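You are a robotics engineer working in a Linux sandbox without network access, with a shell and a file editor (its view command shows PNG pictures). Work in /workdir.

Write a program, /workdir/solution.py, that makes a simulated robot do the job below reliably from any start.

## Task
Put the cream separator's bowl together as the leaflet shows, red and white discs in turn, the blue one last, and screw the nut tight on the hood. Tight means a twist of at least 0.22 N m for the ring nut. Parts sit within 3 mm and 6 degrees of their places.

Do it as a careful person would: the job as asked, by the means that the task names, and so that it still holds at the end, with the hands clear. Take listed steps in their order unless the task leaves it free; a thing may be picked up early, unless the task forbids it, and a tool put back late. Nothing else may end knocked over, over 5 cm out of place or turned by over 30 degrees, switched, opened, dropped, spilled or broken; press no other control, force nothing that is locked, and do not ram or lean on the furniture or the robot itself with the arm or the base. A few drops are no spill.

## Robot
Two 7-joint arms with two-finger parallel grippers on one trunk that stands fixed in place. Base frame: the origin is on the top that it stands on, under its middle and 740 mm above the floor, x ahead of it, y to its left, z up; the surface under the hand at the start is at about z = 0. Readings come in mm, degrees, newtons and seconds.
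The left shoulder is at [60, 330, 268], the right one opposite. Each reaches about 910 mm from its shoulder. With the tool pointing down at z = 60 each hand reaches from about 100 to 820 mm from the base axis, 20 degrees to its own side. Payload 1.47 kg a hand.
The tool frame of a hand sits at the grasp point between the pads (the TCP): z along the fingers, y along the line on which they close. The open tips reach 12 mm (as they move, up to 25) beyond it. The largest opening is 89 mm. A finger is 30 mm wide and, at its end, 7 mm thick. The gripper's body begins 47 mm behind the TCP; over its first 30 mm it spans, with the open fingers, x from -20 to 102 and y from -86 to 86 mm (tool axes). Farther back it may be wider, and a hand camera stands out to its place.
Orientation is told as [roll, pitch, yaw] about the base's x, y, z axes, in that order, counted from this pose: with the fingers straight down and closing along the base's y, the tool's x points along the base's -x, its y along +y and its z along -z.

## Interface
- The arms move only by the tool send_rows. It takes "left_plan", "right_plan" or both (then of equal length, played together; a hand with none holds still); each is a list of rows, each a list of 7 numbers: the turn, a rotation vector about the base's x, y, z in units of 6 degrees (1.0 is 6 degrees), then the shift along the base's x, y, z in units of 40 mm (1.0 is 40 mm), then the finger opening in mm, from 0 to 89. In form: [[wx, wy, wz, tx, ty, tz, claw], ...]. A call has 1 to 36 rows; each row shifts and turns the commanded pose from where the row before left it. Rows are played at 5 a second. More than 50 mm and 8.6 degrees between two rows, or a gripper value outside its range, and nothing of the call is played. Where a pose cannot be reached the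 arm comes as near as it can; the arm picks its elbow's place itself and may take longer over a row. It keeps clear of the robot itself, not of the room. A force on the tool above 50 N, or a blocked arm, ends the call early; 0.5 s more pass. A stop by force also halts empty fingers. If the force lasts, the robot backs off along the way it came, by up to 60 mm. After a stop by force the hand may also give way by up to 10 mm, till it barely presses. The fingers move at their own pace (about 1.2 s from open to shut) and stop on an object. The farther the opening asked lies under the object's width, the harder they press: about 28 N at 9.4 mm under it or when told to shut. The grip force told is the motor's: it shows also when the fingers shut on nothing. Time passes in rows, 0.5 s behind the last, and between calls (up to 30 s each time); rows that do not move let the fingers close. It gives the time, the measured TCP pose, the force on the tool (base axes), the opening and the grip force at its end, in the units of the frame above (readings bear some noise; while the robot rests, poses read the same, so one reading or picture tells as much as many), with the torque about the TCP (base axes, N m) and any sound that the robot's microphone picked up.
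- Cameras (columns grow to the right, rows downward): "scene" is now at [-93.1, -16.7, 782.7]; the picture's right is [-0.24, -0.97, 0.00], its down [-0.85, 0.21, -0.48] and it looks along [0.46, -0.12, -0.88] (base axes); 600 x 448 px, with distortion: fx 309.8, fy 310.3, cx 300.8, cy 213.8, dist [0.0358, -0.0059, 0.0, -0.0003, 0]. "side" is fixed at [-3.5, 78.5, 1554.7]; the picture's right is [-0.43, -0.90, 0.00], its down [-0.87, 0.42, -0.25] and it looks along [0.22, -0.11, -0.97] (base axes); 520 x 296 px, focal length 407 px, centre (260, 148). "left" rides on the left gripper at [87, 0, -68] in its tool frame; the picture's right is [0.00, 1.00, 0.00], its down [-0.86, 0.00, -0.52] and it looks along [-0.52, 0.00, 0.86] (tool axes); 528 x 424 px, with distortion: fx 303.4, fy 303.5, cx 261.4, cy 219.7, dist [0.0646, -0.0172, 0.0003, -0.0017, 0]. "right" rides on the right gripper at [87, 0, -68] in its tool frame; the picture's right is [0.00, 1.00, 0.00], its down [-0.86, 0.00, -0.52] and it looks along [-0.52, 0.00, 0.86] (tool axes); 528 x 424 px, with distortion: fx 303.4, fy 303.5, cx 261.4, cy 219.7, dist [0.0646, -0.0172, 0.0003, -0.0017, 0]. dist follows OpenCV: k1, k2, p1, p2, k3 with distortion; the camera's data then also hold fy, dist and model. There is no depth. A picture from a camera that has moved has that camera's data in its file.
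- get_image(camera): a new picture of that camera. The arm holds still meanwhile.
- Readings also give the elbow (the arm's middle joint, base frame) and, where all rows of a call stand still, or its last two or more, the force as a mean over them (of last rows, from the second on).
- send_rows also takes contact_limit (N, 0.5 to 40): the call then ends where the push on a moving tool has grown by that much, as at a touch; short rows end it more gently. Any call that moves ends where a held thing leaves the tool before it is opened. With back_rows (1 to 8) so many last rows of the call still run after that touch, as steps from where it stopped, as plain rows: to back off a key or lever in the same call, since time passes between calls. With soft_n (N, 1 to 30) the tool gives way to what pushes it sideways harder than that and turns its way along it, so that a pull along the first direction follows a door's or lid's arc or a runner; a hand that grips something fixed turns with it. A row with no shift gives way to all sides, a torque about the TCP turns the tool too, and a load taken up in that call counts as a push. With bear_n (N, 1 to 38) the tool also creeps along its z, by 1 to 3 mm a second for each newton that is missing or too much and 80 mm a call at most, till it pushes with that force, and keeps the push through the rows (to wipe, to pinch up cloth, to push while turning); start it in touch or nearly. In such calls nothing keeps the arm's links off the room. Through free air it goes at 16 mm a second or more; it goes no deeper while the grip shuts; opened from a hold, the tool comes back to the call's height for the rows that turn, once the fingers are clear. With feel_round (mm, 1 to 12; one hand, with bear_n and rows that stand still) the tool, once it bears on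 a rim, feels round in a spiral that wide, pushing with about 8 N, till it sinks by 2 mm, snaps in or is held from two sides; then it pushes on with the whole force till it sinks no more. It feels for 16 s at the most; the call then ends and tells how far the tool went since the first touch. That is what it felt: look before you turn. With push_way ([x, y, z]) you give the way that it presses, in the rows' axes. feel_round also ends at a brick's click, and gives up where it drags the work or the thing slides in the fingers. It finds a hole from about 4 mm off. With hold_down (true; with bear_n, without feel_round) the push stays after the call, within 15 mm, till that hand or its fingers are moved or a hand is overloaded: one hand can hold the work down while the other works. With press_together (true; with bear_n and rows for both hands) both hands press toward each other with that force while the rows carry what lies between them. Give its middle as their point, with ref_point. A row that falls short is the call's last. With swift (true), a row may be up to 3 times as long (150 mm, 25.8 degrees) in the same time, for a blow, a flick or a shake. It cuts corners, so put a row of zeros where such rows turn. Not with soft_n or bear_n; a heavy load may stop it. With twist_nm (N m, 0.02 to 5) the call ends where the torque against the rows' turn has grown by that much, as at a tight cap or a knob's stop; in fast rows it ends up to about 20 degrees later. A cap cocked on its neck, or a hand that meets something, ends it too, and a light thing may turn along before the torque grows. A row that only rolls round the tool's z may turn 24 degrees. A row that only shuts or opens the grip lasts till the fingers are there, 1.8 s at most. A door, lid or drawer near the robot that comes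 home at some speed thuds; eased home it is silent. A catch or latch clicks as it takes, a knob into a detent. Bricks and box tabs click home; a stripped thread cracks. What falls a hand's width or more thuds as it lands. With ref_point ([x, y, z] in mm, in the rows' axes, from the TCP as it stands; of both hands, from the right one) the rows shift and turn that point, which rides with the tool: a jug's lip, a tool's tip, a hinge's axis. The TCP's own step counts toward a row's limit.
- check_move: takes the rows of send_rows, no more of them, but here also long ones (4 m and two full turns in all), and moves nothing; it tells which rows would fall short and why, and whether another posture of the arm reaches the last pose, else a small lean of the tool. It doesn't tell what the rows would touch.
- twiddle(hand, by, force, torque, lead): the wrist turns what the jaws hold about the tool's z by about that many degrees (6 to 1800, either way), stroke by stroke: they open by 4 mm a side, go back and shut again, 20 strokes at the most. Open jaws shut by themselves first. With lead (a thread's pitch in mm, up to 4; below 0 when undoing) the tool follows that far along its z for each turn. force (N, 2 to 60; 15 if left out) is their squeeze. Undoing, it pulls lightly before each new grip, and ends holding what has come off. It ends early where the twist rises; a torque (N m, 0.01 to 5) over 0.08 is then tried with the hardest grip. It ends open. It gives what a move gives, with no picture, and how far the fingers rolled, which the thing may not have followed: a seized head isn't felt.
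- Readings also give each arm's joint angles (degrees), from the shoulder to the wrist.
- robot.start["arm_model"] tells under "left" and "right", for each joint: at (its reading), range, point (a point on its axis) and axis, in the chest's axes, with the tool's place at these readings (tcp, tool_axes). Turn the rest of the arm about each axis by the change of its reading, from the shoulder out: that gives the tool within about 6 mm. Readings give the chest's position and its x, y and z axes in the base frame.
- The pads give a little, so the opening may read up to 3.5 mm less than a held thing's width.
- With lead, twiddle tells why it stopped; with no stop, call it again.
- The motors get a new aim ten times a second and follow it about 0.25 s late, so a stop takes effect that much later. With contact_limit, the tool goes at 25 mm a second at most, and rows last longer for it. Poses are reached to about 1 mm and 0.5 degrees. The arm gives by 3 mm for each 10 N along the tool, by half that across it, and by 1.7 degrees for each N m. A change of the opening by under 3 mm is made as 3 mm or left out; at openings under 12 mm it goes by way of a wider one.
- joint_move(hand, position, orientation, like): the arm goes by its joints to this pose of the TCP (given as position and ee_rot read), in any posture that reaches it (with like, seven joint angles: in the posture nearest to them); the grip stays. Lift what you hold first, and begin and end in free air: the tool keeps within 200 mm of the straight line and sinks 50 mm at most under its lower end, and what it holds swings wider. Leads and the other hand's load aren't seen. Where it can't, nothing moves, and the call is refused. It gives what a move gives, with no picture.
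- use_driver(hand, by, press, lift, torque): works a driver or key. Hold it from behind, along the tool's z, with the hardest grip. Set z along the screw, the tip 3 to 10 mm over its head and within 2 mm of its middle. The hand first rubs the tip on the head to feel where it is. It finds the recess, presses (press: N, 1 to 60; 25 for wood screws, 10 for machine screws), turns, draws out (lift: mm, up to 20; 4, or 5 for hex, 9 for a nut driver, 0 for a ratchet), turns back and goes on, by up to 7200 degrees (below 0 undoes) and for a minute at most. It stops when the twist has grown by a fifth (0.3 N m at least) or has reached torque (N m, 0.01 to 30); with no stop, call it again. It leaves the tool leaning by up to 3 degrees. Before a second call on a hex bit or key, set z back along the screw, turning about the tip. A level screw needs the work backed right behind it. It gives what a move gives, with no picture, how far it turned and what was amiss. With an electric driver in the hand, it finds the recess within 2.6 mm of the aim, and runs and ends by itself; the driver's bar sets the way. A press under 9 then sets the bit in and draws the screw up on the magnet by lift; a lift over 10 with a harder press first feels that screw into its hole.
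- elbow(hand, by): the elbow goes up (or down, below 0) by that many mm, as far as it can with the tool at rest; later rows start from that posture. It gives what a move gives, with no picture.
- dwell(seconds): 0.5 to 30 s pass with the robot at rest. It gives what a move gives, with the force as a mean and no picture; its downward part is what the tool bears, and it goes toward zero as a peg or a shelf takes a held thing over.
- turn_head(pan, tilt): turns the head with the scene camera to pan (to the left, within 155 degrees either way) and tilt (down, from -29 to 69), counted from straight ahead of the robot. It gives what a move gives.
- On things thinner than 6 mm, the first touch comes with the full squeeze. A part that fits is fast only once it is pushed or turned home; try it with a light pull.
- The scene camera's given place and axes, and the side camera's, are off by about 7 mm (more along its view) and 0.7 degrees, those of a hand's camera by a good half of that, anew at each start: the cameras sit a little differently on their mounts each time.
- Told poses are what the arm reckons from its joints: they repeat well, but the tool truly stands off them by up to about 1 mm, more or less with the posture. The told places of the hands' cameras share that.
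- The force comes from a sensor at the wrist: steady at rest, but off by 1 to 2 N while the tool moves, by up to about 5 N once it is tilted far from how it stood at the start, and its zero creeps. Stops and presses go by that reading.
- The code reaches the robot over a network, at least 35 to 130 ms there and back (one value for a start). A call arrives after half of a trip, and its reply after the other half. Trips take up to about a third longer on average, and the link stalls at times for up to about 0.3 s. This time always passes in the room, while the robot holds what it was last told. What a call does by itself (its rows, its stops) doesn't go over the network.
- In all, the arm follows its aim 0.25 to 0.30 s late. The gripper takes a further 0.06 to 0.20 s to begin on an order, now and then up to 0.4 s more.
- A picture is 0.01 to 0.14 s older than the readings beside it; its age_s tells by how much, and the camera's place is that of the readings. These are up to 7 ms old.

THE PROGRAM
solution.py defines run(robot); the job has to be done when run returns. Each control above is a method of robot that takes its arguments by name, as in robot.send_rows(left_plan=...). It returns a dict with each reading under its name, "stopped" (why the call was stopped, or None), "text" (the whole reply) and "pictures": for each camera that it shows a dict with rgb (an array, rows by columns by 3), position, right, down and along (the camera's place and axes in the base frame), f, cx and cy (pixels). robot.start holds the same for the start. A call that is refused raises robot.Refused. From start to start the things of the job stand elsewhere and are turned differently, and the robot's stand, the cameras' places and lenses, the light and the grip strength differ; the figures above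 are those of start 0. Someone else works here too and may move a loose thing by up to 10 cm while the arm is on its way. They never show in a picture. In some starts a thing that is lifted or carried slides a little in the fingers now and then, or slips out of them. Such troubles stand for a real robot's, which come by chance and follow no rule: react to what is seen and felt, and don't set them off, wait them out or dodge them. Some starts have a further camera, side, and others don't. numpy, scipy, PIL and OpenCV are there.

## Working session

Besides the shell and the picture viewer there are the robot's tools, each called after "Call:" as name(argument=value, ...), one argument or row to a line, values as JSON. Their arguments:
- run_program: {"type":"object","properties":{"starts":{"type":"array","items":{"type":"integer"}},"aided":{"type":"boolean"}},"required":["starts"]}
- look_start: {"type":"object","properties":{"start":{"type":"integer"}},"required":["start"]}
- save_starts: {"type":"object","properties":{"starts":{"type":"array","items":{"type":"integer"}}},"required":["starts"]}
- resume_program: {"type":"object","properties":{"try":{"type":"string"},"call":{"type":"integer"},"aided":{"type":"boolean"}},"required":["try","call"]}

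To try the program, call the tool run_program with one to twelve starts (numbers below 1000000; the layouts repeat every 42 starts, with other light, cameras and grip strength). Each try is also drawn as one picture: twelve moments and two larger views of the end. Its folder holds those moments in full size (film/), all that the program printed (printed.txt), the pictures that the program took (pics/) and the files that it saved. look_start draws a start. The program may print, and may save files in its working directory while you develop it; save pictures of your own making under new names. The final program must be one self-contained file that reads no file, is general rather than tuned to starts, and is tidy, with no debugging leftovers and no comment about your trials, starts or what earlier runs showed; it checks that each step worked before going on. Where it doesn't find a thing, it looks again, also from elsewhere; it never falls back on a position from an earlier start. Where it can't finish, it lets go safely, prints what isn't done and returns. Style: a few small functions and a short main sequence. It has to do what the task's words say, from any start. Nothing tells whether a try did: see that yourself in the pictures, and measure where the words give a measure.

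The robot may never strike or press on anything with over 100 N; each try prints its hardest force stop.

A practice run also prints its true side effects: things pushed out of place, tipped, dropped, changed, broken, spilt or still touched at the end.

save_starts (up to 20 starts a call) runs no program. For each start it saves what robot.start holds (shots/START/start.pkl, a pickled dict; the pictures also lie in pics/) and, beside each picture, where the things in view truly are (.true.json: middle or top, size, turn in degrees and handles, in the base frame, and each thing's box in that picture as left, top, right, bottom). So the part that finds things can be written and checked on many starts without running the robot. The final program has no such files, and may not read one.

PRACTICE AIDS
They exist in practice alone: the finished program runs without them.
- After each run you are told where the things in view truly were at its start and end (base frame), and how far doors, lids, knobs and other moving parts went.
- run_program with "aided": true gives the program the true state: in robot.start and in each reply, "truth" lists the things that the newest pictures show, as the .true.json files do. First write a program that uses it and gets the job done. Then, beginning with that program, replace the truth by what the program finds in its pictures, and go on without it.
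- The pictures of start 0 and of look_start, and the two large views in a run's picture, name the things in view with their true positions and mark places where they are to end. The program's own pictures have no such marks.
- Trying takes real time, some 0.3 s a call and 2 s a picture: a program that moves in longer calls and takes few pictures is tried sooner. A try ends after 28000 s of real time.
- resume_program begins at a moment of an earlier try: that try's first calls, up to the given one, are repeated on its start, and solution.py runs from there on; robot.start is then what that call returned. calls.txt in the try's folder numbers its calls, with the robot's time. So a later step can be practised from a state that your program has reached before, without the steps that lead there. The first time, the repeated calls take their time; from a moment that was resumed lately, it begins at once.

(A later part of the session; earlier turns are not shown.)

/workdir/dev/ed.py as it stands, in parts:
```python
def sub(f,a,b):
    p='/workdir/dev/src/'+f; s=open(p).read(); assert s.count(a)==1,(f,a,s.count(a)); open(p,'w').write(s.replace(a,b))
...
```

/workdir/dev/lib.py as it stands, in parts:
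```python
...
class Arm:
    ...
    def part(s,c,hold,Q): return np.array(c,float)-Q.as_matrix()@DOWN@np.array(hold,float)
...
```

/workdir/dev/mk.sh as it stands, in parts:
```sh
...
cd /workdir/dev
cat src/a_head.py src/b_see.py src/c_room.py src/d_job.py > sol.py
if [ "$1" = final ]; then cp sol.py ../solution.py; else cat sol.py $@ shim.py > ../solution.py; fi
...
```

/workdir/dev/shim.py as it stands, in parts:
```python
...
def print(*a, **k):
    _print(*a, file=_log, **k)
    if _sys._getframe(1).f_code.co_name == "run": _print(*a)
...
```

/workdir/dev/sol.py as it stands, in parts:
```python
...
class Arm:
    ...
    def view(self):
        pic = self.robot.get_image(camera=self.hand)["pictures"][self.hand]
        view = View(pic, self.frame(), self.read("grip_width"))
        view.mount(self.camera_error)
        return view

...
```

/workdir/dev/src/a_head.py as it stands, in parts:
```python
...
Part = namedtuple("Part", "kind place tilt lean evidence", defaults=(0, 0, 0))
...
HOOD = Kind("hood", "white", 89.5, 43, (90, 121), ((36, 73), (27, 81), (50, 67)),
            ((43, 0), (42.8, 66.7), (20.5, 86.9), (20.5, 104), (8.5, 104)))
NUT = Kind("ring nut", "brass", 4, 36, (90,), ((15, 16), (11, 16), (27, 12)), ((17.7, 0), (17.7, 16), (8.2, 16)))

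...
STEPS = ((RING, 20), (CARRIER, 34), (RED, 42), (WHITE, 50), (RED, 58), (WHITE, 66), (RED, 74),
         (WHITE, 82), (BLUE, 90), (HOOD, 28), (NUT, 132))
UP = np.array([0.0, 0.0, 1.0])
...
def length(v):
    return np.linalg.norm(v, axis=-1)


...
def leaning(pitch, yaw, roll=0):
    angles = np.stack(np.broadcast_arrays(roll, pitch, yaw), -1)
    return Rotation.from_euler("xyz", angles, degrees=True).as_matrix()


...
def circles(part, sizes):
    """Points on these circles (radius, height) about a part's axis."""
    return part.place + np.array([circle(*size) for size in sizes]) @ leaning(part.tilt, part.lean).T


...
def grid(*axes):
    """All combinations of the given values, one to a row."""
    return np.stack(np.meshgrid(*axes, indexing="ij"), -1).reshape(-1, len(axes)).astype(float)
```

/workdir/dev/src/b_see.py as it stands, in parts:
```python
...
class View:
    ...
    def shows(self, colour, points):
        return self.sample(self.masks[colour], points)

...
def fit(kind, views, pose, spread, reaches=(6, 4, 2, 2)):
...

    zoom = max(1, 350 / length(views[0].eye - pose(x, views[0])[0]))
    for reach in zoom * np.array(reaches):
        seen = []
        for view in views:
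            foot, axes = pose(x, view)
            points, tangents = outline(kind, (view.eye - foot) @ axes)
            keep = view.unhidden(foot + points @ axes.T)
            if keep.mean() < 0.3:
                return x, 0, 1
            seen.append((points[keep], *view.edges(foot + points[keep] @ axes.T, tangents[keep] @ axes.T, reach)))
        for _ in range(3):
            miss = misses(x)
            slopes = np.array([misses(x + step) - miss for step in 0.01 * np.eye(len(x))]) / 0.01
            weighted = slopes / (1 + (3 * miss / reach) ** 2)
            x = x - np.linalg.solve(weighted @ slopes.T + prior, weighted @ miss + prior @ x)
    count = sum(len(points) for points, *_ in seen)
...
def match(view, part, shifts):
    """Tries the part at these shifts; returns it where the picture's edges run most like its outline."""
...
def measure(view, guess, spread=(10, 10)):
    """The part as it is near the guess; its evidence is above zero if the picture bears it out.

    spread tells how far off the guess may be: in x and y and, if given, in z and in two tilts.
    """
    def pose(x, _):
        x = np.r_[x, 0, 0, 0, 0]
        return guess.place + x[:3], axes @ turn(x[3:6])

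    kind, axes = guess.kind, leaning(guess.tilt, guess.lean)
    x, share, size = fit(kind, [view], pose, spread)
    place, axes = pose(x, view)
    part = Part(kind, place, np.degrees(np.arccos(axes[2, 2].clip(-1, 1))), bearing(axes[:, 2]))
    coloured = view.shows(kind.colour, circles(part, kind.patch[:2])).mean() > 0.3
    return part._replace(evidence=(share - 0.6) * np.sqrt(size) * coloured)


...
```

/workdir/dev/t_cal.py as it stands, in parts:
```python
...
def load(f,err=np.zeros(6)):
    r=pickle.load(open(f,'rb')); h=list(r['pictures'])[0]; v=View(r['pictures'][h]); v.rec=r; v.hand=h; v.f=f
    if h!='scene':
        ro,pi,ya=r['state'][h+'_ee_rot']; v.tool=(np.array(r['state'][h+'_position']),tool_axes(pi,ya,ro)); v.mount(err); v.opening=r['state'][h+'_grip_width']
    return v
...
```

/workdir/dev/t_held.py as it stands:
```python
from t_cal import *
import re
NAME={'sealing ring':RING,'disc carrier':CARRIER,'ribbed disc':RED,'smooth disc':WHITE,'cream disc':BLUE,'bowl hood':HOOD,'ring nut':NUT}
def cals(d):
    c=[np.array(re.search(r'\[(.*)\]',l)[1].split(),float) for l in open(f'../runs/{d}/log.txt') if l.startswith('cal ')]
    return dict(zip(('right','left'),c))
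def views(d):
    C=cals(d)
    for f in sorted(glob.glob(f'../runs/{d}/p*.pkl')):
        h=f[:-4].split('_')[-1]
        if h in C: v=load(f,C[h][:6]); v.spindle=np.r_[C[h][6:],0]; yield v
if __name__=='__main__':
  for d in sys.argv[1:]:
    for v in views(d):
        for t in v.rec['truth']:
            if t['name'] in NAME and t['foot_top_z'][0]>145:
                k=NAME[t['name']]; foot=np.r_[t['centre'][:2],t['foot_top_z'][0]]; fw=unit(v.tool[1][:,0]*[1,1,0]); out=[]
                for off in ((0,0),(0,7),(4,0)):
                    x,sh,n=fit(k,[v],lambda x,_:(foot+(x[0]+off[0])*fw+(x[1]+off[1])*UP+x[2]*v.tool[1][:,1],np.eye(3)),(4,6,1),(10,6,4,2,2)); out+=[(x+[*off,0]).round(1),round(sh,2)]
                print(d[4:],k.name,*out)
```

```bash
cd /workdir/dev && W=600 ./lg 014_start2 | tail -24; python3 - <<'E'
import pickle,glob
r=pickle.load(open(sorted(glob.glob('/workdir/runs/014_start2/p*.pkl'))[-1],'rb')); print(r['state'].keys())
E
for s in 1 2 3 4 5 6 7 12; do W=200 ./lg 014_start$s '>lower|^goal' | awk '/^goal/{g=$4;next}{print g, $0}' | sed -E 's/ J \[.*E \[[^]]*\]//' | grep -E 'STOP|lower t' ; done
```

```text
[308] pick>travel>follow t589 r [328.9 -360.7 200.7] [0. -0.1 173.5] F [0. 0.9 -0.4] w 88.8 J [-6 -40 0 156 0 64 0] E [-86 -314 527] 
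[309] pick>look_closely>view p082 [('ring nut', [321, -363, 8], 0, 0)]
seen [321.1 -363.3 0.] 2.8727393858384316
[310] fit_part>pick>slide t595 r [321.7 -362.9 73.4] [0.1 -0.1 173.5] F [-0.1 0.5 -0.4] w 53.7 J [-7 -24 0 169 0 35 0] E [-11 -322 557] 
[311] pick>look_closely>view p083 [('ring nut', [321, -363, 8], 0, 0)]
[312] fit_part>pick>slide t598 r [321. -363.9 28.9] [0.1 0.2 173.5] F [0. 0.7 -0.5] w 53.7 J [-7 -12 -1 171 -1 21 0] E [49 -329 565] 
[313] fit_part>pick>set_fingers t600 r [321. -363.9 29.] [0.1 0.2 173.5] F [-0.2 0.4 -0.1] w 35.1 J [-7 -12 -1 171 -1 21 0] E [48 -329 565] 
[314] fit_part>pick>slide t602 r [321. -363.1 187.8] [-0.4 -0.1 173.5] F [-0.3 0.6 -1.7] w 35.1 J [-6 -41 -1 158 0 63 -1] E [-91 -313 524] 
[315] put_on>travel>follow t604 r [345.3 -203.8 258.8] [0.1 0.2 -155.9] F [0. 0.7 -1.5] w 35.1 J [10 -33 11 142 6 71 -6] E [-58 -341 541] 
[316] put_on>travel>follow t606 r [279.6 -50.5 188.3] [0. -0.4 -128.2] F [-0.2 0.6 -1.4] w 35.1 J [24 -21 26 143 11 57 -9] E [-7 -335 558] 
[317] fit_part>put_on>view p084 [('bowl hood', [281, -50, 80], 0, 28), ('ring nut', [279, -51, 168], 1, 159)]
goal [280.1 -50.1 170. 0. 231.8]
[318] put_on>lower>slide t608 r [280.2 -49.9 171.] [0.1 0.1 -128.2] F [-0.1 0.5 0.] w 35.1 J [24 -20 27 145 11 54 -9] E [-1 -331 559] STOP CONTACT
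[319] fit_part>put_on>screw_down t662 r [280.3 -50.3 165.9] [0.6 0.2 51.4] F [0. 0.9 -0.7] w 53.1 J [-2 -27 51 144 26 57 159] E [-43 -285 544] fingers rolled: 900.0 | strokes: 6
[320] fit_part>put_on>screw_down t726 r [280.4 -49.9 159.8] [0. -0.7 50.5] F [-0.1 0.6 -0.7] w 52.8 J [-2 -28 52 145 27 55 160] E [-46 -284 542] fingers rolled: 900.0 | strokes: 6
[321] fit_part>put_on>screw_down t750 r [280. -50.3 158.7] [-0.2 -0.4 134.5] F [-0.1 0.9 -0.9] w 51.6 J [14 -21 37 146 16 52 84] E [-11 -315 557] fingers rolled: 84.0 | strokes: 3 | stopped: the twist at the wrist rose to the torque asked for
[322] put_on>let_go>set_fingers t752 r [280. -50.3 158.7] [-0.2 -0.4 134.5] F [0.1 0.8 -0.7] w 48.9 J [14 -21 37 146 16 52 84] E [-11 -315 557] 
[323] put_on>let_go>slide t753 r [279.8 -50.7 219.7] [-0.3 -0.4 134.5] F [0. 0.9 -1.1] w 48.9 J [14 -26 33 140 16 64 83] E [-36 -325 550] 
[324] put_on>let_go>set_fingers t754 r [279.8 -50.7 219.7] [-0.3 -0.3 134.5] F [0.1 0.8 -1.] w 88.8 J [14 -26 33 140 16 64 83] E [-36 -325 550] 
[325] put_on>let_go>view p085 [('bowl hood', [281, -50, 80], 0, 28), ('ring nut', [280, -50, 140], 0, 132)]
rests ring nut [-0.1 0.3 -1.1 0.1 0.1] 0.8736842105263158 0.9375
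[326] park>follow t757 r [273.9 -343.9 281.9] [0.1 -0.1 153.8] F [0. 0.8 -0.9] w 88.8 J [7 -55 -7 149 -6 86 30] E [-148 -362 478] 
[327] park>follow t759 r [175.2 -574.3 349.7] [0.1 -0.3 174.9] F [0. 0.9 -0.9] w 88.8 J [8 -62 -37 128 -33 106 -16] E [-172 -394 444] 
[328] park>follow t761 r [175.3 -574. 349.9] [0.1 0. 175.] F [0. 0.7 -1.1] w 88.8 J [-45 -42 -12 131 -8 90 -50] E [-59 -226 520] 
dict_keys(['stopped', 'text', 'time_s', 'left_position', 'left_ee_rot', 'left_ft_force', 'left_mean force', 'left_ft_torque', 'left_grip_width', 'left_gripper_force', 'left_joint angles', 'left_elbow', 'right_position', 'right_ee_rot', 'right_ft_force', 'right_mean force', 'right_ft_torque', 'right_grip_width', 'right_gripper_force', 'right_joint angles', 'right_elbow', "right joints allow a turn about the tool's z of", 'chest position', 'chest axes', 'head pan, tilt'])
124. [387] put_on>lower>slide t681 r [329.9 -100.4 123.7] [-0.1 0.1 -139.7] F [0.4 -0.2 -0.1] w 23.7 STOP CONTACT
107.3 [438] put_on>lower>slide t781 l [328.2 -96.8 107.7] [0. -14.8 122.] F [0.1 0.3 0.9] w 31.5 STOP CONTACT
113.2 [456] put_on>lower>slide t818 r [330.5 -100.2 112.7] [-0.1 0. -139.6] F [0.3 -0.6 0.1] w 30.9 STOP CONTACT
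119.9 [474] put_on>lower>slide t854 l [330.5 -99.6 120.1] [0.1 0.1 121.9] F [-0.1 0.2 0.8] w 30.9 STOP CONTACT
128.3 [488] put_on>lower>slide t880 l [329.9 -100.2 127.7] [-0.4 -0.2 122.1] F [0.2 0.2 0.7] w 31.2 STOP CONTACT
139.4 [506] put_on>lower>slide t913 l [329.4 -100.1 139.9] [-0.2 0.2 121.9] F [0.1 0.1 0.6] w 31.5 STOP CONTACT
61.4 [75] put_on>lower>slide t143 r [321.1 -35.8 60.1] [-0.4 45.1 -58.3] F [0.8 -0.2 0.8] w 7.5 STOP CONTACT
123.9 [93] put_on>lower>slide t178 l [280.2 -51.1 123.8] [0. 0. 120.1] F [0.1 0.3 0.3] w 22.8 STOP CONTACT
104.4 [153] put_on>lower>slide t293 r [280.6 -48.9 104.4] [0.2 -0.1 -128.3] F [0. 0.7 0.5] w 31.2 STOP CONTACT
112.1 [172] put_on>lower>slide t330 l [279.3 -51.2 112.3] [0.1 0. 120.] F [0.3 0.4 0.7] w 30.9 STOP CONTACT
124.9 [249] put_on>lower>slide t471 l [281.9 -51.1 125.1] [0.2 -27. 160.1] F [0.6 0.6 0.6] w 30.9 STOP CONTACT
133.5 [266] put_on>lower>slide t505 r [280.5 -48.4 146.3] [0.1 -27.1 -128.3] F [0.1 1.5 -0.9] w 30.0 STOP CONTACT
133.5 [267] fit_part>put_on>lower t515 r [282.6 -45.6 137.] [0. -27.7 -128.8] F [-1. 1.2 -0.7] w 25.5 the right tool went since the first touch: [1.4, 2.6, 1.3] | S
133.5 [268] put_on>lower>slide t516 r [282.6 -45.1 137.] [-0.1 -27.6 -128.7] F [-0.9 1.8 -0.8] w 25.2 STOP CONTACT
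138.6 [286] put_on>lower>slide t550 l [280.5 -50.6 138.4] [-0.3 0. 119.8] F [0.8 0.1 0.7] w 32.1 STOP CONTACT
142.5 [303] put_on>lower>slide t582 r [280.6 -50.4 142.7] [0. -0.1 -128.] F [-0.2 0.6 -2.4] w 43.2 STOP CONTACT
170. [318] put_on>lower>slide t608 r [280.2 -49.9 171.] [0.1 0.1 -128.2] F [-0.1 0.5 0.] w 35.1 STOP CONTACT
124.6 [88] put_on>lower>slide t166 r [280.8 49.4 124.5] [0.2 0. -120.2] F [0.2 0.4 0.2] w 22.3 STOP CONTACT
104.2 [150] put_on>lower>slide t287 l [279.7 49.7 103.8] [-0.1 0.1 127.9] F [0.1 0.5 0.4] w 31.7 STOP CONTACT
112.6 [164] put_on>lower>slide t314 l [279.3 49.5 112.5] [-0.1 0.2 128.2] F [0. 0.7 0.6] w 31.2 STOP CONTACT
124.5 [240] put_on>lower>slide t445 l [280.7 50.1 124.6] [0.1 -26.7 168.2] F [0. 0.5 1.3] w 30.7 STOP CONTACT
128.5 [254] put_on>lower>slide t469 l [279.5 49.6 128.1] [0.2 0. 128.] F [0. 0.2 0.9] w 31.7 STOP CONTACT
138.6 [270] put_on>lower>slide t498 l [280.2 50.1 138.4] [-0.1 -0.1 128.1] F [-0.2 0.4 0.9] w 31.9 STOP CONTACT
141.5 [288] put_on>lower>slide t530 r [281.3 49.4 144.8] [0. 0.1 -120.1] F [-0.3 -0.6 0.] w 43.9 STOP CONTACT
141.5 [289] fit_part>put_on>lower t541 r [280.3 49.3 144.2] [0.3 1.5 -120.5] F [2. 3.3 -2.9] w 43.9 the right tool went since the first touch: [-1.1, -0.6, -0.5] | 
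141.5 [290] put_on>lower>slide t542 r [280.4 49.4 143.9] [0.1 1.7 -120.5] F [2. 2.3 -2.] w 43.9 STOP CONTACT
123.9 [88] put_on>lower>slide t174 r [375.4 -191.3 129.4] [0.1 0.2 -156.1] F [0.6 -0.2 -0.1] w 23.6 STOP CONTACT
108.4 [134] put_on>lower>slide t266 l [374.7 -189.5 108.6] [-0.1 -27.3 -139.1] F [0.9 -0.3 1.1] w 30.4 STOP CONTACT
112.3 [151] put_on>lower>slide t300 r [374.8 -191.1 112.2] [-0.1 -0.1 -156.4] F [1.2 0. 0.] w 31.3 STOP CONTACT
120.6 [166] put_on>lower>slide t329 r [375.3 -190.3 120.2] [0.4 -0.1 -156.] F [1.2 -0.2 -0.2] w 30.4 STOP CONTACT
62.4 [109] put_on>lower>slide t198 r [373.7 -107.7 60.9] [0. 45. -89.5] F [0.2 0.2 0.4] w 6.8 STOP CONTACT
124.1 [124] put_on>lower>slide t226 r [330.1 -99.4 128.5] [0. -0.1 -139.5] F [0.5 -0.1 -0.4] w 23.2 STOP CONTACT
104.4 [194] put_on>lower>slide t358 l [329.9 -99.6 104.2] [0.1 0.1 122.2] F [-0.1 -0.1 0.7] w 30.8 STOP CONTACT
111.6 [210] put_on>lower>slide t391 r [330.1 -99.3 111.6] [0.3 0.1 -139.9] F [0.2 -0.1 0.9] w 31.7 STOP CONTACT
61.5 [111] put_on>lower>slide t208 r [374.7 97. 60.5] [-0.4 45. -82.8] F [-0.1 0.3 -0.7] w 6.5 STOP CONTACT
124. [129] put_on>lower>slide t244 l [331. 99.3 123.8] [0.3 0.2 139.7] F [0.4 0.1 0.4] w 22.7 STOP CONTACT
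105.8 [161] put_on>lower>slide t304 l [330.7 99.8 132.5] [-0.2 -26.8 139.5] F [0.6 -0.5 -0.4] w 32.0 STOP CONTACT
105.8 [162] fit_part>put_on>lower t314 l [330.8 97.8 93.] [-0.4 -26.8 139.8] F [1. 0.7 0.5] w 32.0 the left tool went since the first touch: [-0.3, -1.8, -0.9] | STO
107.5 [197] put_on>lower>slide t383 r [328.2 96.3 107.4] [-0.1 -14.8 -121.9] F [-0.1 -0.2 0.7] w 32.0 STOP CONTACT
113. [211] put_on>lower>slide t409 r [330.5 100.2 112.9] [0.3 0. -122.] F [-0.2 0. 0.1] w 32.0 STOP CONTACT
61.4 [120] put_on>lower>slide t218 l [293.2 -174.1 60.3] [0.1 44.8 66.9] F [-0.7 0.1 0.2] w 7.2 STOP CONTACT
124.4 [176] put_on>lower>slide t307 l [329.1 -200.1 124.3] [0.1 0.2 117.1] F [-0.4 0.1 0.5] w 22.3 STOP CONTACT
104.3 [237] put_on>lower>slide t424 r [330.2 -199.6 104.2] [-0.2 0.2 -154.4] F [0.4 0.3 0.3] w 30.4 STOP CONTACT
116.6 [251] put_on>lower>slide t449 r [332.1 -200. 116.9] [0. -27.1 -174.1] F [-0.1 0.1 0.7] w 30.7 STOP CONTACT
120.2 [267] put_on>lower>slide t478 r [331.3 -199.8 120.2] [0.1 0. -154.] F [0.7 0.4 0.4] w 31.9 STOP CONTACT
124.1 [85] put_on>lower>slide t163 r [375.5 -190.7 130.2] [0. 0.2 -156.1] F [0. 0.3 -0.5] w 22.4 STOP CONTACT
103.9 [144] put_on>lower>slide t279 r [374.8 -190.7 104.] [0. 0.3 -156.] F [0. 0.3 0.3] w 31.9 STOP CONTACT
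```

```bash
cd /workdir/dev && for s in 4 5 12; do W=220 ./lg 014_start$s 'put_on.*view.*disc carrier|rests disc carrier' | head -3; done; for s in 1 2 3 4 5 6 7 12; do ./lg 014_start$s '^rests' | awk '{printf "%s %.2f %.2f | ", $2, $(NF-1), $NF}'; echo; done; cat held.py | head -30
```

```text
[87] fit_part>put_on>view p024 [('sealing ring', [371, -190, 31], 9, 17), ('disc carrier', [375, -191, 201], 0, 159)]
[92] put_on>let_go>view p025 [('sealing ring', [375, -191, 24], 0, 20), ('disc carrier', [375, -191, 76], 0, 34)]
rests disc carrier [0.6 -0.2 0.4 -0.2 0.4] 0.821917808219178 0.84375
[123] fit_part>put_on>view p036 [('sealing ring', [331, -105, 31], 9, 17), ('disc carrier', [330, -101, 202], 0, 160)]
[128] put_on>let_go>view p037 [('sealing ring', [330, -100, 24], 0, 20), ('disc carrier', [330, -100, 76], 0, 34)]
rests disc carrier [-0.2 0.4 -0.1 -0.4 0.3] 0.7837837837837838 0.625
[84] fit_part>put_on>view p024 [('sealing ring', [376, -186, 31], 9, 17), ('disc carrier', [376, -191, 202], 0, 160)]
[89] put_on>let_go>view p025 [('sealing ring', [375, -191, 24], 0, 20), ('disc carrier', [375, -191, 76], 0, 34)]
rests disc carrier [0.4 -0.3 0.3 -0.2 0.] 0.7625570776255708 0.78125
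sealing 0.76 0.75 | disc 0.78 0.72 | red 0.76 0.84 | white 0.68 0.81 | red 0.81 0.84 | white 0.82 0.88 | red 0.80 0.81 | white 0.82 0.88 | blue 0.84 0.81 | hood 0.39 0.00 | 
sealing 0.75 0.88 | disc 0.76 0.78 | red 0.77 0.81 | white 0.73 0.84 | red 0.77 0.81 | white 0.77 0.81 | red 0.74 0.81 | white 0.83 0.72 | blue 0.81 0.81 | hood 0.82 0.88 | ring 0.87 0.94 | 
sealing 0.74 0.97 | disc 0.79 0.66 | red 0.80 0.84 | white 0.78 0.78 | red 0.71 0.78 | white 0.76 0.78 | red 0.80 0.81 | white 0.80 0.84 | blue 0.79 0.78 | hood 0.80 0.91 | 
sealing 0.46 0.84 | disc 0.82 0.84 | red 0.77 0.81 | white 0.77 0.72 | red 0.67 0.88 | white 0.83 0.78 | red 0.84 0.84 | 
sealing 0.62 0.69 | disc 0.78 0.62 | red 0.47 0.00 | red 0.81 0.84 | white 0.74 0.78 | red 0.79 0.78 | white 0.78 0.91 | 
sealing 0.77 0.94 | disc 0.80 0.81 | red 0.50 0.97 | white 0.75 0.78 | red 0.78 0.84 | white 0.81 0.88 | 
sealing 0.70 0.91 | disc 0.75 0.78 | red 0.80 0.81 | white 0.80 0.78 | red 0.74 0.81 | white 0.80 0.72 | red 0.75 0.84 | 
sealing 0.49 0.78 | disc 0.76 0.78 | red 0.70 0.81 | white 0.74 0.75 | red 0.70 0.81 | 
from t_cal import *
NAME={'sealing ring':RING,'disc carrier':CARRIER,'ribbed disc':RED,'smooth disc':WHITE,'cream disc':BLUE,'bowl hood':HOOD,'ring nut':NUT}
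for d in sys.argv[1:]:
    for f in sorted(glob.glob(f'../runs/{d}/p0*.pkl')):
        r=pickle.load(open(f,'rb')); h=list(r['pictures'])[0]
        if h=='scene': continue
        ro,pi,ya=r['state'][h+'_ee_rot']; p=np.array(r['state'][h+'_position'])
        for t in r['truth']:
            if t['name'] in NAME and t['foot_top_z'][0]>145:
                print(d,f[-14:],t['name'],((np.array(t['centre'])-p)@tool_axes(pi,ya,ro)).round(1),t['tilt'],round(pi),r['state'][h+'_grip_width'])
```

```bash
cd /workdir/dev && cat > t_ring.py <<'E'
from t_held import *
for d in sys.argv[1:]:
    for v in views(d):
        if 'put_on' in v.rec['who']:
            for t in v.rec['truth']:
                if t['name']=='sealing ring' and (t['foot_top_z'][0]>100 or abs(v.rec['state'][v.hand+'_ee_rot'][1]-45)<2):
                    ya=v.rec['state'][v.hand+'_ee_rot'][2]; A=leaning(0,ya)
                    print(d,v.hand,'ring-spindle',((t['centre']-v.spindle)@A).round(1),t['tilt'],'tcp-spindle',((v.tool[0]-v.spindle)@A).round(1))
                elif t['name'] in NAME and t['foot_top_z'][0]>145 and abs(v.rec['state'][v.hand+'_ee_rot'][1])>5:
                    ya=v.rec['state'][v.hand+'_ee_rot'][2]; A=leaning(0,ya)
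                    print('        ',t['name'],v.rec['state'][v.hand+'_ee_rot'][1],((t['centre']-v.spindle)@A).round(1),t['tilt'])
E
python3 t_ring.py 012_start0 014_start{1,2,3,4,5,6,7,12}; W=200 ./lg 014_start5 | sed -n '/^\[102\]/,/^\[114\]/p'
```

```text
012_start0 right ring-spindle [  1.9   0.3 165. ] 0 tcp-spindle [ 10.4  43.1 189.6]
012_start0 right ring-spindle [ 1.  -0.7 36. ] 0 tcp-spindle [ 9.2 42.9 59.9]
012_start0 right ring-spindle [-0.  -0.8 24. ] 0 tcp-spindle [  8.4  42.3 220.5]
         smooth disc -26.9 [  0.2   0.  174. ] 1
         ribbed disc -15.2 [ -0.7   0.4 173. ] 1
014_start1 right ring-spindle [  3.5   0.5 163. ] 0 tcp-spindle [ 10.2 -42.7 188. ]
014_start1 right ring-spindle [-0.5  0.5 24. ] 0 tcp-spindle [  8.9 -43.3 220.1]
         ribbed disc -15.0 [  0.    0.6 172. ] 0
014_start2 right ring-spindle [  2.1  -0.1 164. ] 1 tcp-spindle [ 10.3  42.1 187.6]
014_start2 right ring-spindle [-0.2  0.1 24. ] 0 tcp-spindle [  9.1  42.8 219.7]
         ribbed disc -27.0 [  0.   -0.3 173. ] 1
         smooth disc -27.1 [ -0.2  -0.1 172. ] 4
014_start3 right ring-spindle [  1.7   0.  164. ] 0 tcp-spindle [  9.6  42.9 189.5]
014_start3 right ring-spindle [-1.1 -0.2 24. ] 0 tcp-spindle [  9.1  42.4 220.4]
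         ribbed disc -27.3 [  0.2   0.1 173. ] 0
014_start4 left ring-spindle [  5.5  -1.1 164. ] 1 tcp-spindle [ 10.5 -42.9 188.2]
014_start4 left ring-spindle [ 3.3 -0.5 31. ] 9 tcp-spindle [ 10.  -42.2 219.9]
         smooth disc -15.0 [  1.5  -0.9 173. ] 0
         ribbed disc -26.9 [  0.2  -0.1 174. ] 0
014_start5 right ring-spindle [  6.7  -1.1 165. ] 1 tcp-spindle [  9.6  41.5 189.9]
014_start5 right ring-spindle [ 5.7  0.8 31. ] 9 tcp-spindle [  9.1  43.4 219.6]
014_start6 right ring-spindle [  5.8  -0.  164. ] 0 tcp-spindle [ 10.   42.3 188.4]
014_start6 right ring-spindle [-0.3 -0.2 24. ] 0 tcp-spindle [  8.5  43.8 220.2]
         ribbed disc -27.5 [  1.2   0.8 173. ] 0
         ribbed disc -15.2 [  0.7   0.2 172. ] 0
014_start7 left ring-spindle [  0.2  -0.2 165. ] 2 tcp-spindle [  9.3  42.6 187.9]
014_start7 left ring-spindle [ 0.6 -1.2 24. ] 0 tcp-spindle [ 10.6  42.9 219.4]
         smooth disc -26.9 [  0.1   0.1 172. ] 0
014_start12 left ring-spindle [  4.9  -0.2 164. ] 0 tcp-spindle [  9.4 -42.3 188.6]
014_start12 left ring-spindle [ 4.9 -1.2 31. ] 9 tcp-spindle [ 10.2 -43.2 219.5]
[102] fit_part>pick>slide t181 r [304.8 79.3 73.4] [0.2 44.9 -42.6] F [0.2 -0.2 0.4] w 24.8 J [24 22 19 124 51 52 -133] E [195 -250 521] 
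[103] pick>look_closely>view p031 []
[104] fit_part>pick>slide t185 r [271.8 109.5 29.2] [-0.2 45.4 -42.8] F [0. -0.4 0.5] w 24.8 J [28 29 22 124 55 44 -136] E [215 -226 500] STOP CONTACT
[105] fit_part>pick>set_fingers t187 r [271.8 109.5 29.2] [-0.2 45.4 -42.9] F [0.1 -0.7 0.4] w 6.8 J [28 29 22 124 55 44 -136] E [215 -226 500] 
[106] fit_part>pick>slide t189 r [272.9 108.8 188.9] [0.2 45.1 -42.6] F [0.6 0.1 -0.1] w 6.8 J [25 8 23 123 50 61 -120] E [131 -275 552] 
[107] put_on>travel>follow t192 r [371.7 -108.6 189.9] [-0.4 44.8 -89.6] F [0.4 0.2 0.] w 6.8 J [9 -20 6 152 61 54 -116] E [9 -332 561] 
[108] fit_part>put_on>view p032 [('sealing ring', [329, -106, 165], 1, 160)]
goal [373. -108.6 62.4 45. 270.5]
[109] put_on>lower>slide t198 r [373.7 -107.7 60.9] [0. 45. -89.5] F [0.2 0.2 0.4] w 6.8 J [12 4 7 152 81 42 -144] E [128 -310 557] STOP CONTACT
[110] put_on>let_go>set_fingers t199 r [374.5 -107.8 61.3] [0.1 45. -89.4] F [1.7 0.1 0.2] w 13.7 J [12 4 7 152 82 42 -144] E [128 -310 557] 
[111] put_on>let_go>slide t201 r [373.6 -107.9 219.7] [0.1 45. -89.4] F [-0.2 0.3 -0.2] w 14.0 J [9 -23 6 150 58 57 -112] E [-8 -336 558] 
[112] put_on>let_go>set_fingers t203 r [373.6 -107.9 219.6] [0. 45. -89.4] F [0. 0.2 -0.2] w 88.7 J [9 -23 6 150 58 57 -112] E [-8 -336 558] 
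[113] put_on>let_go>view p033 [('sealing ring', [331, -105, 31], 9, 17)]
rests sealing ring [0.7 -1.6 1. -0.2 0.3] 0.624031007751938 0.6875
plan disc carrier [467.8 -79.8 0.] [(26, 'right', 0, 212), (26, 'left', 0, 135), (21, 'right', -15, 242)]
[114] pick>travel>follow t205 r [424.6 -91.3 208.9] [-0.1 20.7 -121.8] F [-0.3 0.3 -0.1] w 88.7 J [-2 -19 31 142 32 40 -51] E [9 -301 560] 
```

```bash
cd /workdir/dev && cat > /tmp/e.py <<'E'
import sys; sys.path.insert(0,'/workdir/dev')
from ed import *
sub('a_head.py','((43, 0), (42.8, 66.7), (20.5, 86.9), (20.5, 104), (8.5, 104))','((43.7, 0), (42.8, 66.5), (21.5, 88.6), (21.5, 104), (8.5, 104))')
sub('a_head.py','((17.7, 0), (17.7, 16), (8.2, 16))','((17.7, 1), (17.7, 15.5), (8, 15.5))')
sub('b_see.py','if keep.mean() < 0.3:','if keep.sum() <= 0.3 * len(keep):')
sub('b_see.py','''    coloured = view.shows(kind.colour, circles(part, kind.patch[:2])).mean() > 0.3
    return part._replace(evidence=(share - 0.6) * np.sqrt(size) * coloured)
''','''    patch = kind.patch[:2] if part.tilt < 60 else [(0.7 * r, z) for r, z in kind.profile[:2]]
    coloured = view.shows(kind.colour, circles(part, patch)).mean() > 0.3
    return part._replace(evidence=(share - 0.6) * np.sqrt(size) if coloured and share else -np.inf)
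''')
E
python3 /tmp/e.py && cat src/a_head.py src/b_see.py src/c_room.py src/d_job.py > sol.py && cat > t_inhand.py <<'E'
from t_held import *
for d in sys.argv[1:]:
    steps=list(STEPS)
    for v in views(d):
        if 'put_on' not in v.rec['who']: continue
        k,seat=steps[0]; pi=round(v.rec['state'][v.hand+'_ee_rot'][1])
        T=[t for t in v.rec['truth'] if NAME.get(t['name']) is k and length(t['centre'][:2]-v.spindle[:2])<15 and t['foot_top_z'][0]>seat-5]
        if 'let_go' not in v.rec['who']:
            if not T: continue
            g=match(v,Part(k,v.spindle+160*UP),grid(range(-10,11),range(-10,11),[0])); m=measure(v,g,(3,3))
            print(d[4:],k.name,pi,'hand: true',T[0]['centre'][:2]-v.spindle[:2],'err',(m.place[:2]-T[0]['centre'][:2]).round(1),round(m.evidence,1),end=' ')
        else:
            g=match(v,Part(k,v.spindle+seat*UP),grid([-3,0,3],[-3,0,3],range(0,150-seat,2))); m=measure(v,g,(2,2,3,4,4)); s=measure(v,Part(k,v.spindle+seat*UP),(1,1,2,1,1))
            print('| true',T and (T[0]['foot_top_z'][0]-seat,T[0]['tilt']),'scan',(m.place-v.spindle-seat*UP).round(0),round(m.tilt),round(m.evidence,1),'seat',(s.place-v.spindle-seat*UP).round(0),round(s.tilt),round(s.evidence,1))
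            if T: steps.pop(0)
E
python3 t_inhand.py 014_start{1,2,3,4,5,6,7,12} | sed -E 's/ +/ /g; s/\[ /[/g; s/\.([] ])/\1/g'
```

```text
start1 sealing ring 45 hand: true [0.5 -3.5] err [-0.4 0.1] 3.4 | true (0.0, 0) scan [0 0 8] 9 4.1 seat [1 -0 2] 0 2.9
start1 disc carrier 0 hand: true [0.5 0.5] err [-0.5 0.1] 3.7 | true (0.0, 0) scan [4 3 8] 0 0.9 seat [1 1 2] 1 -0.1
start1 red disc 0 hand: true [0.5 -0.3] err [-0.3 -0.8] 3.1 | true (0.0, 0) scan [-1 1 -1] 3 2.2 seat [-1 0 -0] 1 2.4
start1 white disc 0 hand: true [0.5 -0.3] err [-0.9 0.1] 2.8 | true (0.0, 0) scan [-1 -1 0] 2 1.7 seat [-1 -1 0] 1 1.3
start1 red disc -15 hand: true [-0.5 -0.3] err [0.1 -0.4] 3.8 | true (0.0, 0) scan [1 -1 -0] 1 2.9 seat [1 -0 -1] 1 2.9
start1 white disc 0 hand: true [0.5 1.5] err [-0.7 -0.3] 2.1 | true (0.0, 0) scan [1 0 -0] 1 2.5 seat [1 0 -0] 0 2.7
start1 red disc 0 hand: true [0.5 0.7] err [-1 0] 3.4 | true (0.0, 0) scan [1 -0 -1] 1 2.6 seat [1 -0 -1] 0 2.3
start1 white disc 0 hand: true [0.5 -0.3] err [-0.8 -0.1] 2.3 | true (0.0, 0) scan [0 -1 -0] 1 2.8 seat [0 -1 -0] 1 2.9
start1 blue disc 0 hand: true [0.5 -0.3] err [-0.6 0.2] 2.7 | true (0.0, 0) scan [0 -2 2] 1 3.2 seat [-0 -1 0] 1 3.4
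| true [] scan [5 3 -5] 3 -inf seat [3 1 -1] 1 -inf
start2 sealing ring 45 hand: true [1 -1.8] err [-0.3 -0.6] 3.0 | true (0.0, 0) scan [1 0 7] 8 3.5 seat [0 -0 2] 0 2.8
start2 disc carrier 0 hand: true [0.1 0.3] err [0.2 -0.8] 3.7 | true (0.0, 0) scan [3 -4 8] 1 1.6 seat [1 -0 1] 1 2.2
start2 red disc 0 hand: true [-0.9 0.3] err [0.2 -0.2] 3.0 | true (0.0, 0) scan [-0 1 -2] 3 2.8 seat [0 0 -1] 1 2.1
start2 white disc 0 hand: true [0.1 0.3] err [-0 -0.4] 3.3 | true (0.0, 0) scan [0 0 0] 1 1.8 seat [0 0 0] 0 1.0
start2 red disc 0 hand: true [-1 -0.8] err [0.6 0.5] 2.8 | true (0.0, 0) scan [-0 1 0] 1 2.3 seat [-0 0 -1] 1 2.4
start2 white disc 0 hand: true [-0.9 0.3] err [0.6 0.1] 2.7 | true (0.0, 0) scan [-0 -1 -0] 1 1.8 seat [-0 -1 -1] 0 1.4
start2 red disc -27 hand: true [0.1 0.3] err [0.7 -0.5] 3.7 | true (0.0, 0) scan [-1 -0 -1] 1 1.8 seat [-1 -0 -1] 1 1.2
start2 white disc -27 hand: true [0 0.2] err [0.1 2.2] -2.5 | true (0.0, 0) scan [0 -0 -1] 1 3.1 seat [0 -0 -1] 1 2.8
start2 blue disc 0 hand: true [0.1 0.3] err [0.3 -0.2] 3.4 | true (0.0, 0) scan [1 -0 -1] 0 3.0 seat [1 -0 -1] 0 3.0
start2 hood 0 hand: true [0 0.2] err [0.1 0.8] 2.6 | true (0.0, 0) scan [1 1 -1] 0 3.9 seat [1 0 -1] 0 4.1
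start2 ring nut 0 hand: true [-1 -0.8] err [0.5 0.4] 2.1 | true (0.0, 0) scan [6 -4 6] 6 0.2 seat [-0 0 -1] 0 2.4
start3 sealing ring 45 hand: true [1.1 -1.3] err [0.5 -0.7] 2.4 | true (0.0, 0) scan [1 1 6] 10 3.4 seat [0 -0 1] 0 3.0
start3 disc carrier 0 hand: true [-0.9 0.7] err [1.7 -0.2] 2.8 | true (0.0, 0) scan [3 4 8] 1 1.4 seat [1 1 1] 1 -0.2
start3 red disc 0 hand: true [-0.9 -0.3] err [0.9 -0 ] 3.0 | true (0.0, 0) scan [1 -0 -0] 2 2.1 seat [1 -1 -1] 1 2.8
start3 white disc 0 hand: true [-0.2 -0.1] err [-1 0.8] 1.7 | true (0.0, 0) scan [2 -1 2] 3 0.2 seat [1 0 0] 0 1.5
start3 red disc 0 hand: true [0.8 0.9] err [-1 0.3] 3.0 | true (0.0, 0) scan [1 -0 -1] 1 1.2 seat [0 0 -1] 0 1.3
start3 white disc 0 hand: true [0.8 -0.1] err [-0.3 0.5] -inf | true (0.0, 0) scan [0 -1 -0] 0 2.0 seat [0 -1 -0] 0 1.9
start3 red disc -27 hand: true [-0.2 -0.1] err [0 0.1] 3.3 | true (0.0, 0) scan [-1 1 -1] 1 2.4 seat [-1 1 -1] 1 2.8
start3 white disc 0 hand: true [0.8 -0.1] err [-0.4 0.3] 2.7 | true (0.0, 0) scan [0 -1 -1] 1 2.6 seat [0 -1 -1] 0 2.4
start3 blue disc 0 hand: true [-0.2 -1.1] err [-0.4 0.5] 3.5 | true (0.0, 0) scan [1 0 -1] 0 3.0 seat [1 0 -1] 0 3.0
start3 hood 0 hand: true [-0.9 0.7] err [0.9 -0.1] -2.0 | true (0.0, 0) scan [0 -0 -0] 0 4.0 seat [0 -0 -0] 0 4.0
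start4 sealing ring 45 hand: true [-5.2 2 ] err [-0.8 -2 ] -inf | true (-3.0, 9) scan [-2 1 10] 2 0.9 seat [1 1 -0] 0 -2.6
start4 disc carrier 0 hand: true [0.3 -0.1] err [0.3 0.3] 4.4 | true (0.0, 0) scan [5 2 7] 1 2.5 seat [1 -0 0] 1 2.4
start4 red disc 0 hand: true [-0.7 -0.1] err [0.8 -0.4] 2.8 | true (0.0, 0) scan [-0 -0 -1] 3 1.5 seat [0 -0 -0] 0 2.1
start4 white disc -15 hand: true [-1.7 -0.1] err [1.3 -0.1] 1.8 | true (0.0, 0) scan [-0 -0 -1] 1 2.3 seat [-0 -0 -0] 0 1.9
start4 red disc -27 hand: true [-0.2 0 ] err [-0.2 -0.5] 3.2 | true (0.0, 0) scan [-1 0 -1] 0 0.6 seat [-0 0 -0] 0 1.0
start4 white disc 0 hand: true [-0.7 -0.1] err [0.9 -0.2] 2.7 | true (0.0, 0) scan [0 0 -0] 1 3.0 seat [0 0 -0] 1 2.9
start4 red disc 0 hand: true [0.3 -0.1] err [0.8 -0.4] 2.5 | true (0.0, 0) scan [0 0 -0] 1 2.9 seat [0 0 -0] 1 3.0
start5 sealing ring 45 hand: true [-1.1 -6.7] err [-0.5 -0.1] 1.4 | true (-3.0, 9) scan [4 -0 16] 4 -0.7 seat [1 -2 1] 0 -0.7
start5 disc carrier 0 hand: true [-0.1 -1.7] err [0.1 0.7] 4.5 | true (0.0, 0) scan [4 3 8] 0 2.5 seat [0 1 0] 1 1.2
| true [] scan [1 -7 -1] 3 -inf seat [0 -1 -5] 1 -inf
start5 red disc 0 hand: true [-0.1 -0.7] err [-0.1 0.4] 2.5 | true (0.0, 0) scan [-1 -0 -2] 3 2.4 seat [-1 0 -1] 0 3.0
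start5 white disc 0 hand: true [0.3 0.3] err [-1 -0.4] 2.4 | true (0.0, 0) scan [-0 1 -1] 1 1.3 seat [-0 1 -0] 0 1.4
start5 red disc 0 hand: true [0.3 0.3] err [-0.5 -0.8] 2.9 | true (0.0, 0) scan [-0 1 -1] 2 2.5 seat [-0 0 -1] 1 2.2
start5 white disc 0 hand: true [-0.1 0.3] err [-0.3 0.8] 3.4 | true (0.0, 0) scan [0 -0 -1] 0 2.1 seat [0 -0 -0] 0 2.1
start6 sealing ring 45 hand: true [0.8 -5.7] err [0.2 -1.3] -inf | true (0.0, 0) scan [1 -0 7] 10 4.6 seat [1 -0 5] 1 1.8
start6 disc carrier 0 hand: true [-1.4 -0.8] err [0.7 0.4] 4.5 | true (0.0, 0) scan [4 -3 8] 1 2.4 seat [0 -0 1] 1 1.5
start6 red disc -28 hand: true [-1.4 0.2] err [0.7 -0.7] 1.7 | true (0.0, 0) scan [-1 -1 -2] 1 -0.4 seat [-1 -1 -1] 1 -0.5
start6 white disc 0 hand: true [-0.2 0.3] err [-0.1 0.4] 2.3 | true (0.0, 0) scan [0 -1 -0] 2 2.0 seat [1 -0 -0] 1 1.4
start6 red disc -15 hand: true [-0.2 -0.7] err [0.8 1.3] 3.4 | true (0.0, 0) scan [-0 -1 -2] 1 2.2 seat [-0 -0 -1] 1 2.0
start6 white disc 0 hand: true [-0.2 0.3] err [0.5 -0 ] 2.5 | true (0.0, 0) scan [0 -0 -0] 1 2.2 seat [0 0 -0] 0 2.4
start7 sealing ring 45 hand: true [0.3 0.1] err [0.8 1.4] 2.2 | true (0.0, 0) scan [1 1 6] 3 3.6 seat [1 1 2] 0 2.6
start7 disc carrier 0 hand: true [0.3 1.1] err [-0.3 0.2] 3.2 | true (0.0, 0) scan [3 -4 9] 0 2.0 seat [1 -2 2] 0 -0.7
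start7 red disc 0 hand: true [-0.1 -0.1] err [0.6 0.8] 2.0 | true (0.0, 0) scan [-1 -1 -2] 2 2.4 seat [-1 -1 -1] 1 2.6
start7 white disc 0 hand: true [0.3 -0.9] err [-0.6 0.6] 2.4 | true (0.0, 0) scan [0 0 -2] 3 2.3 seat [0 0 -0] 1 2.2
start7 red disc 0 hand: true [-1.1 -0.1] err [0.8 0.2] 2.5 | true (0.0, 0) scan [1 0 -1] 0 1.7 seat [1 0 -1] 0 1.8
start7 white disc -27 hand: true [-0.1 -0.1] err [2.6 0.8] 2.1 | true (0.0, 0) scan [-0 -0 -1] 1 2.4 seat [-0 -0 -1] 0 2.4
start7 red disc 0 hand: true [-0.1 -1.1] err [-0.2 0.7] 3.3 | true (0.0, 0) scan [1 -0 -2] 2 1.8 seat [1 -0 -2] 1 1.4
start12 sealing ring 45 hand: true [0.1 4.9] err [0.1 0.3] 2.9 | true (-3.0, 9) scan [-0 4 4] 5 -0.2 seat [-0 -0 0] 0 -2.0
start12 disc carrier 0 hand: true [1.1 -0.2] err [-0.3 -0.1] 3.3 | true (0.0, 0) scan [4 2 6] 0 0.4 seat [1 0 1] 1 0.2
start12 red disc 0 hand: true [1.1 -0.2] err [-0.2 -0.2] 3.4 | true (0.0, 0) scan [-1 -1 -2] 3 1.4 seat [-0 -0 -1] 0 1.4
start12 white disc 0 hand: true [0.1 -0.2] err [-0.4 0.2] 3.4 | true (0.0, 0) scan [1 0 -0] 4 1.5 seat [1 0 -0] 1 1.1
start12 red disc 0 hand: true [0.1 -0.2] err [0.1 0.6] 2.9 | true (0.0, 0) scan [1 1 -0] 3 0.1 seat [0 0 -0] 1 0.9
```

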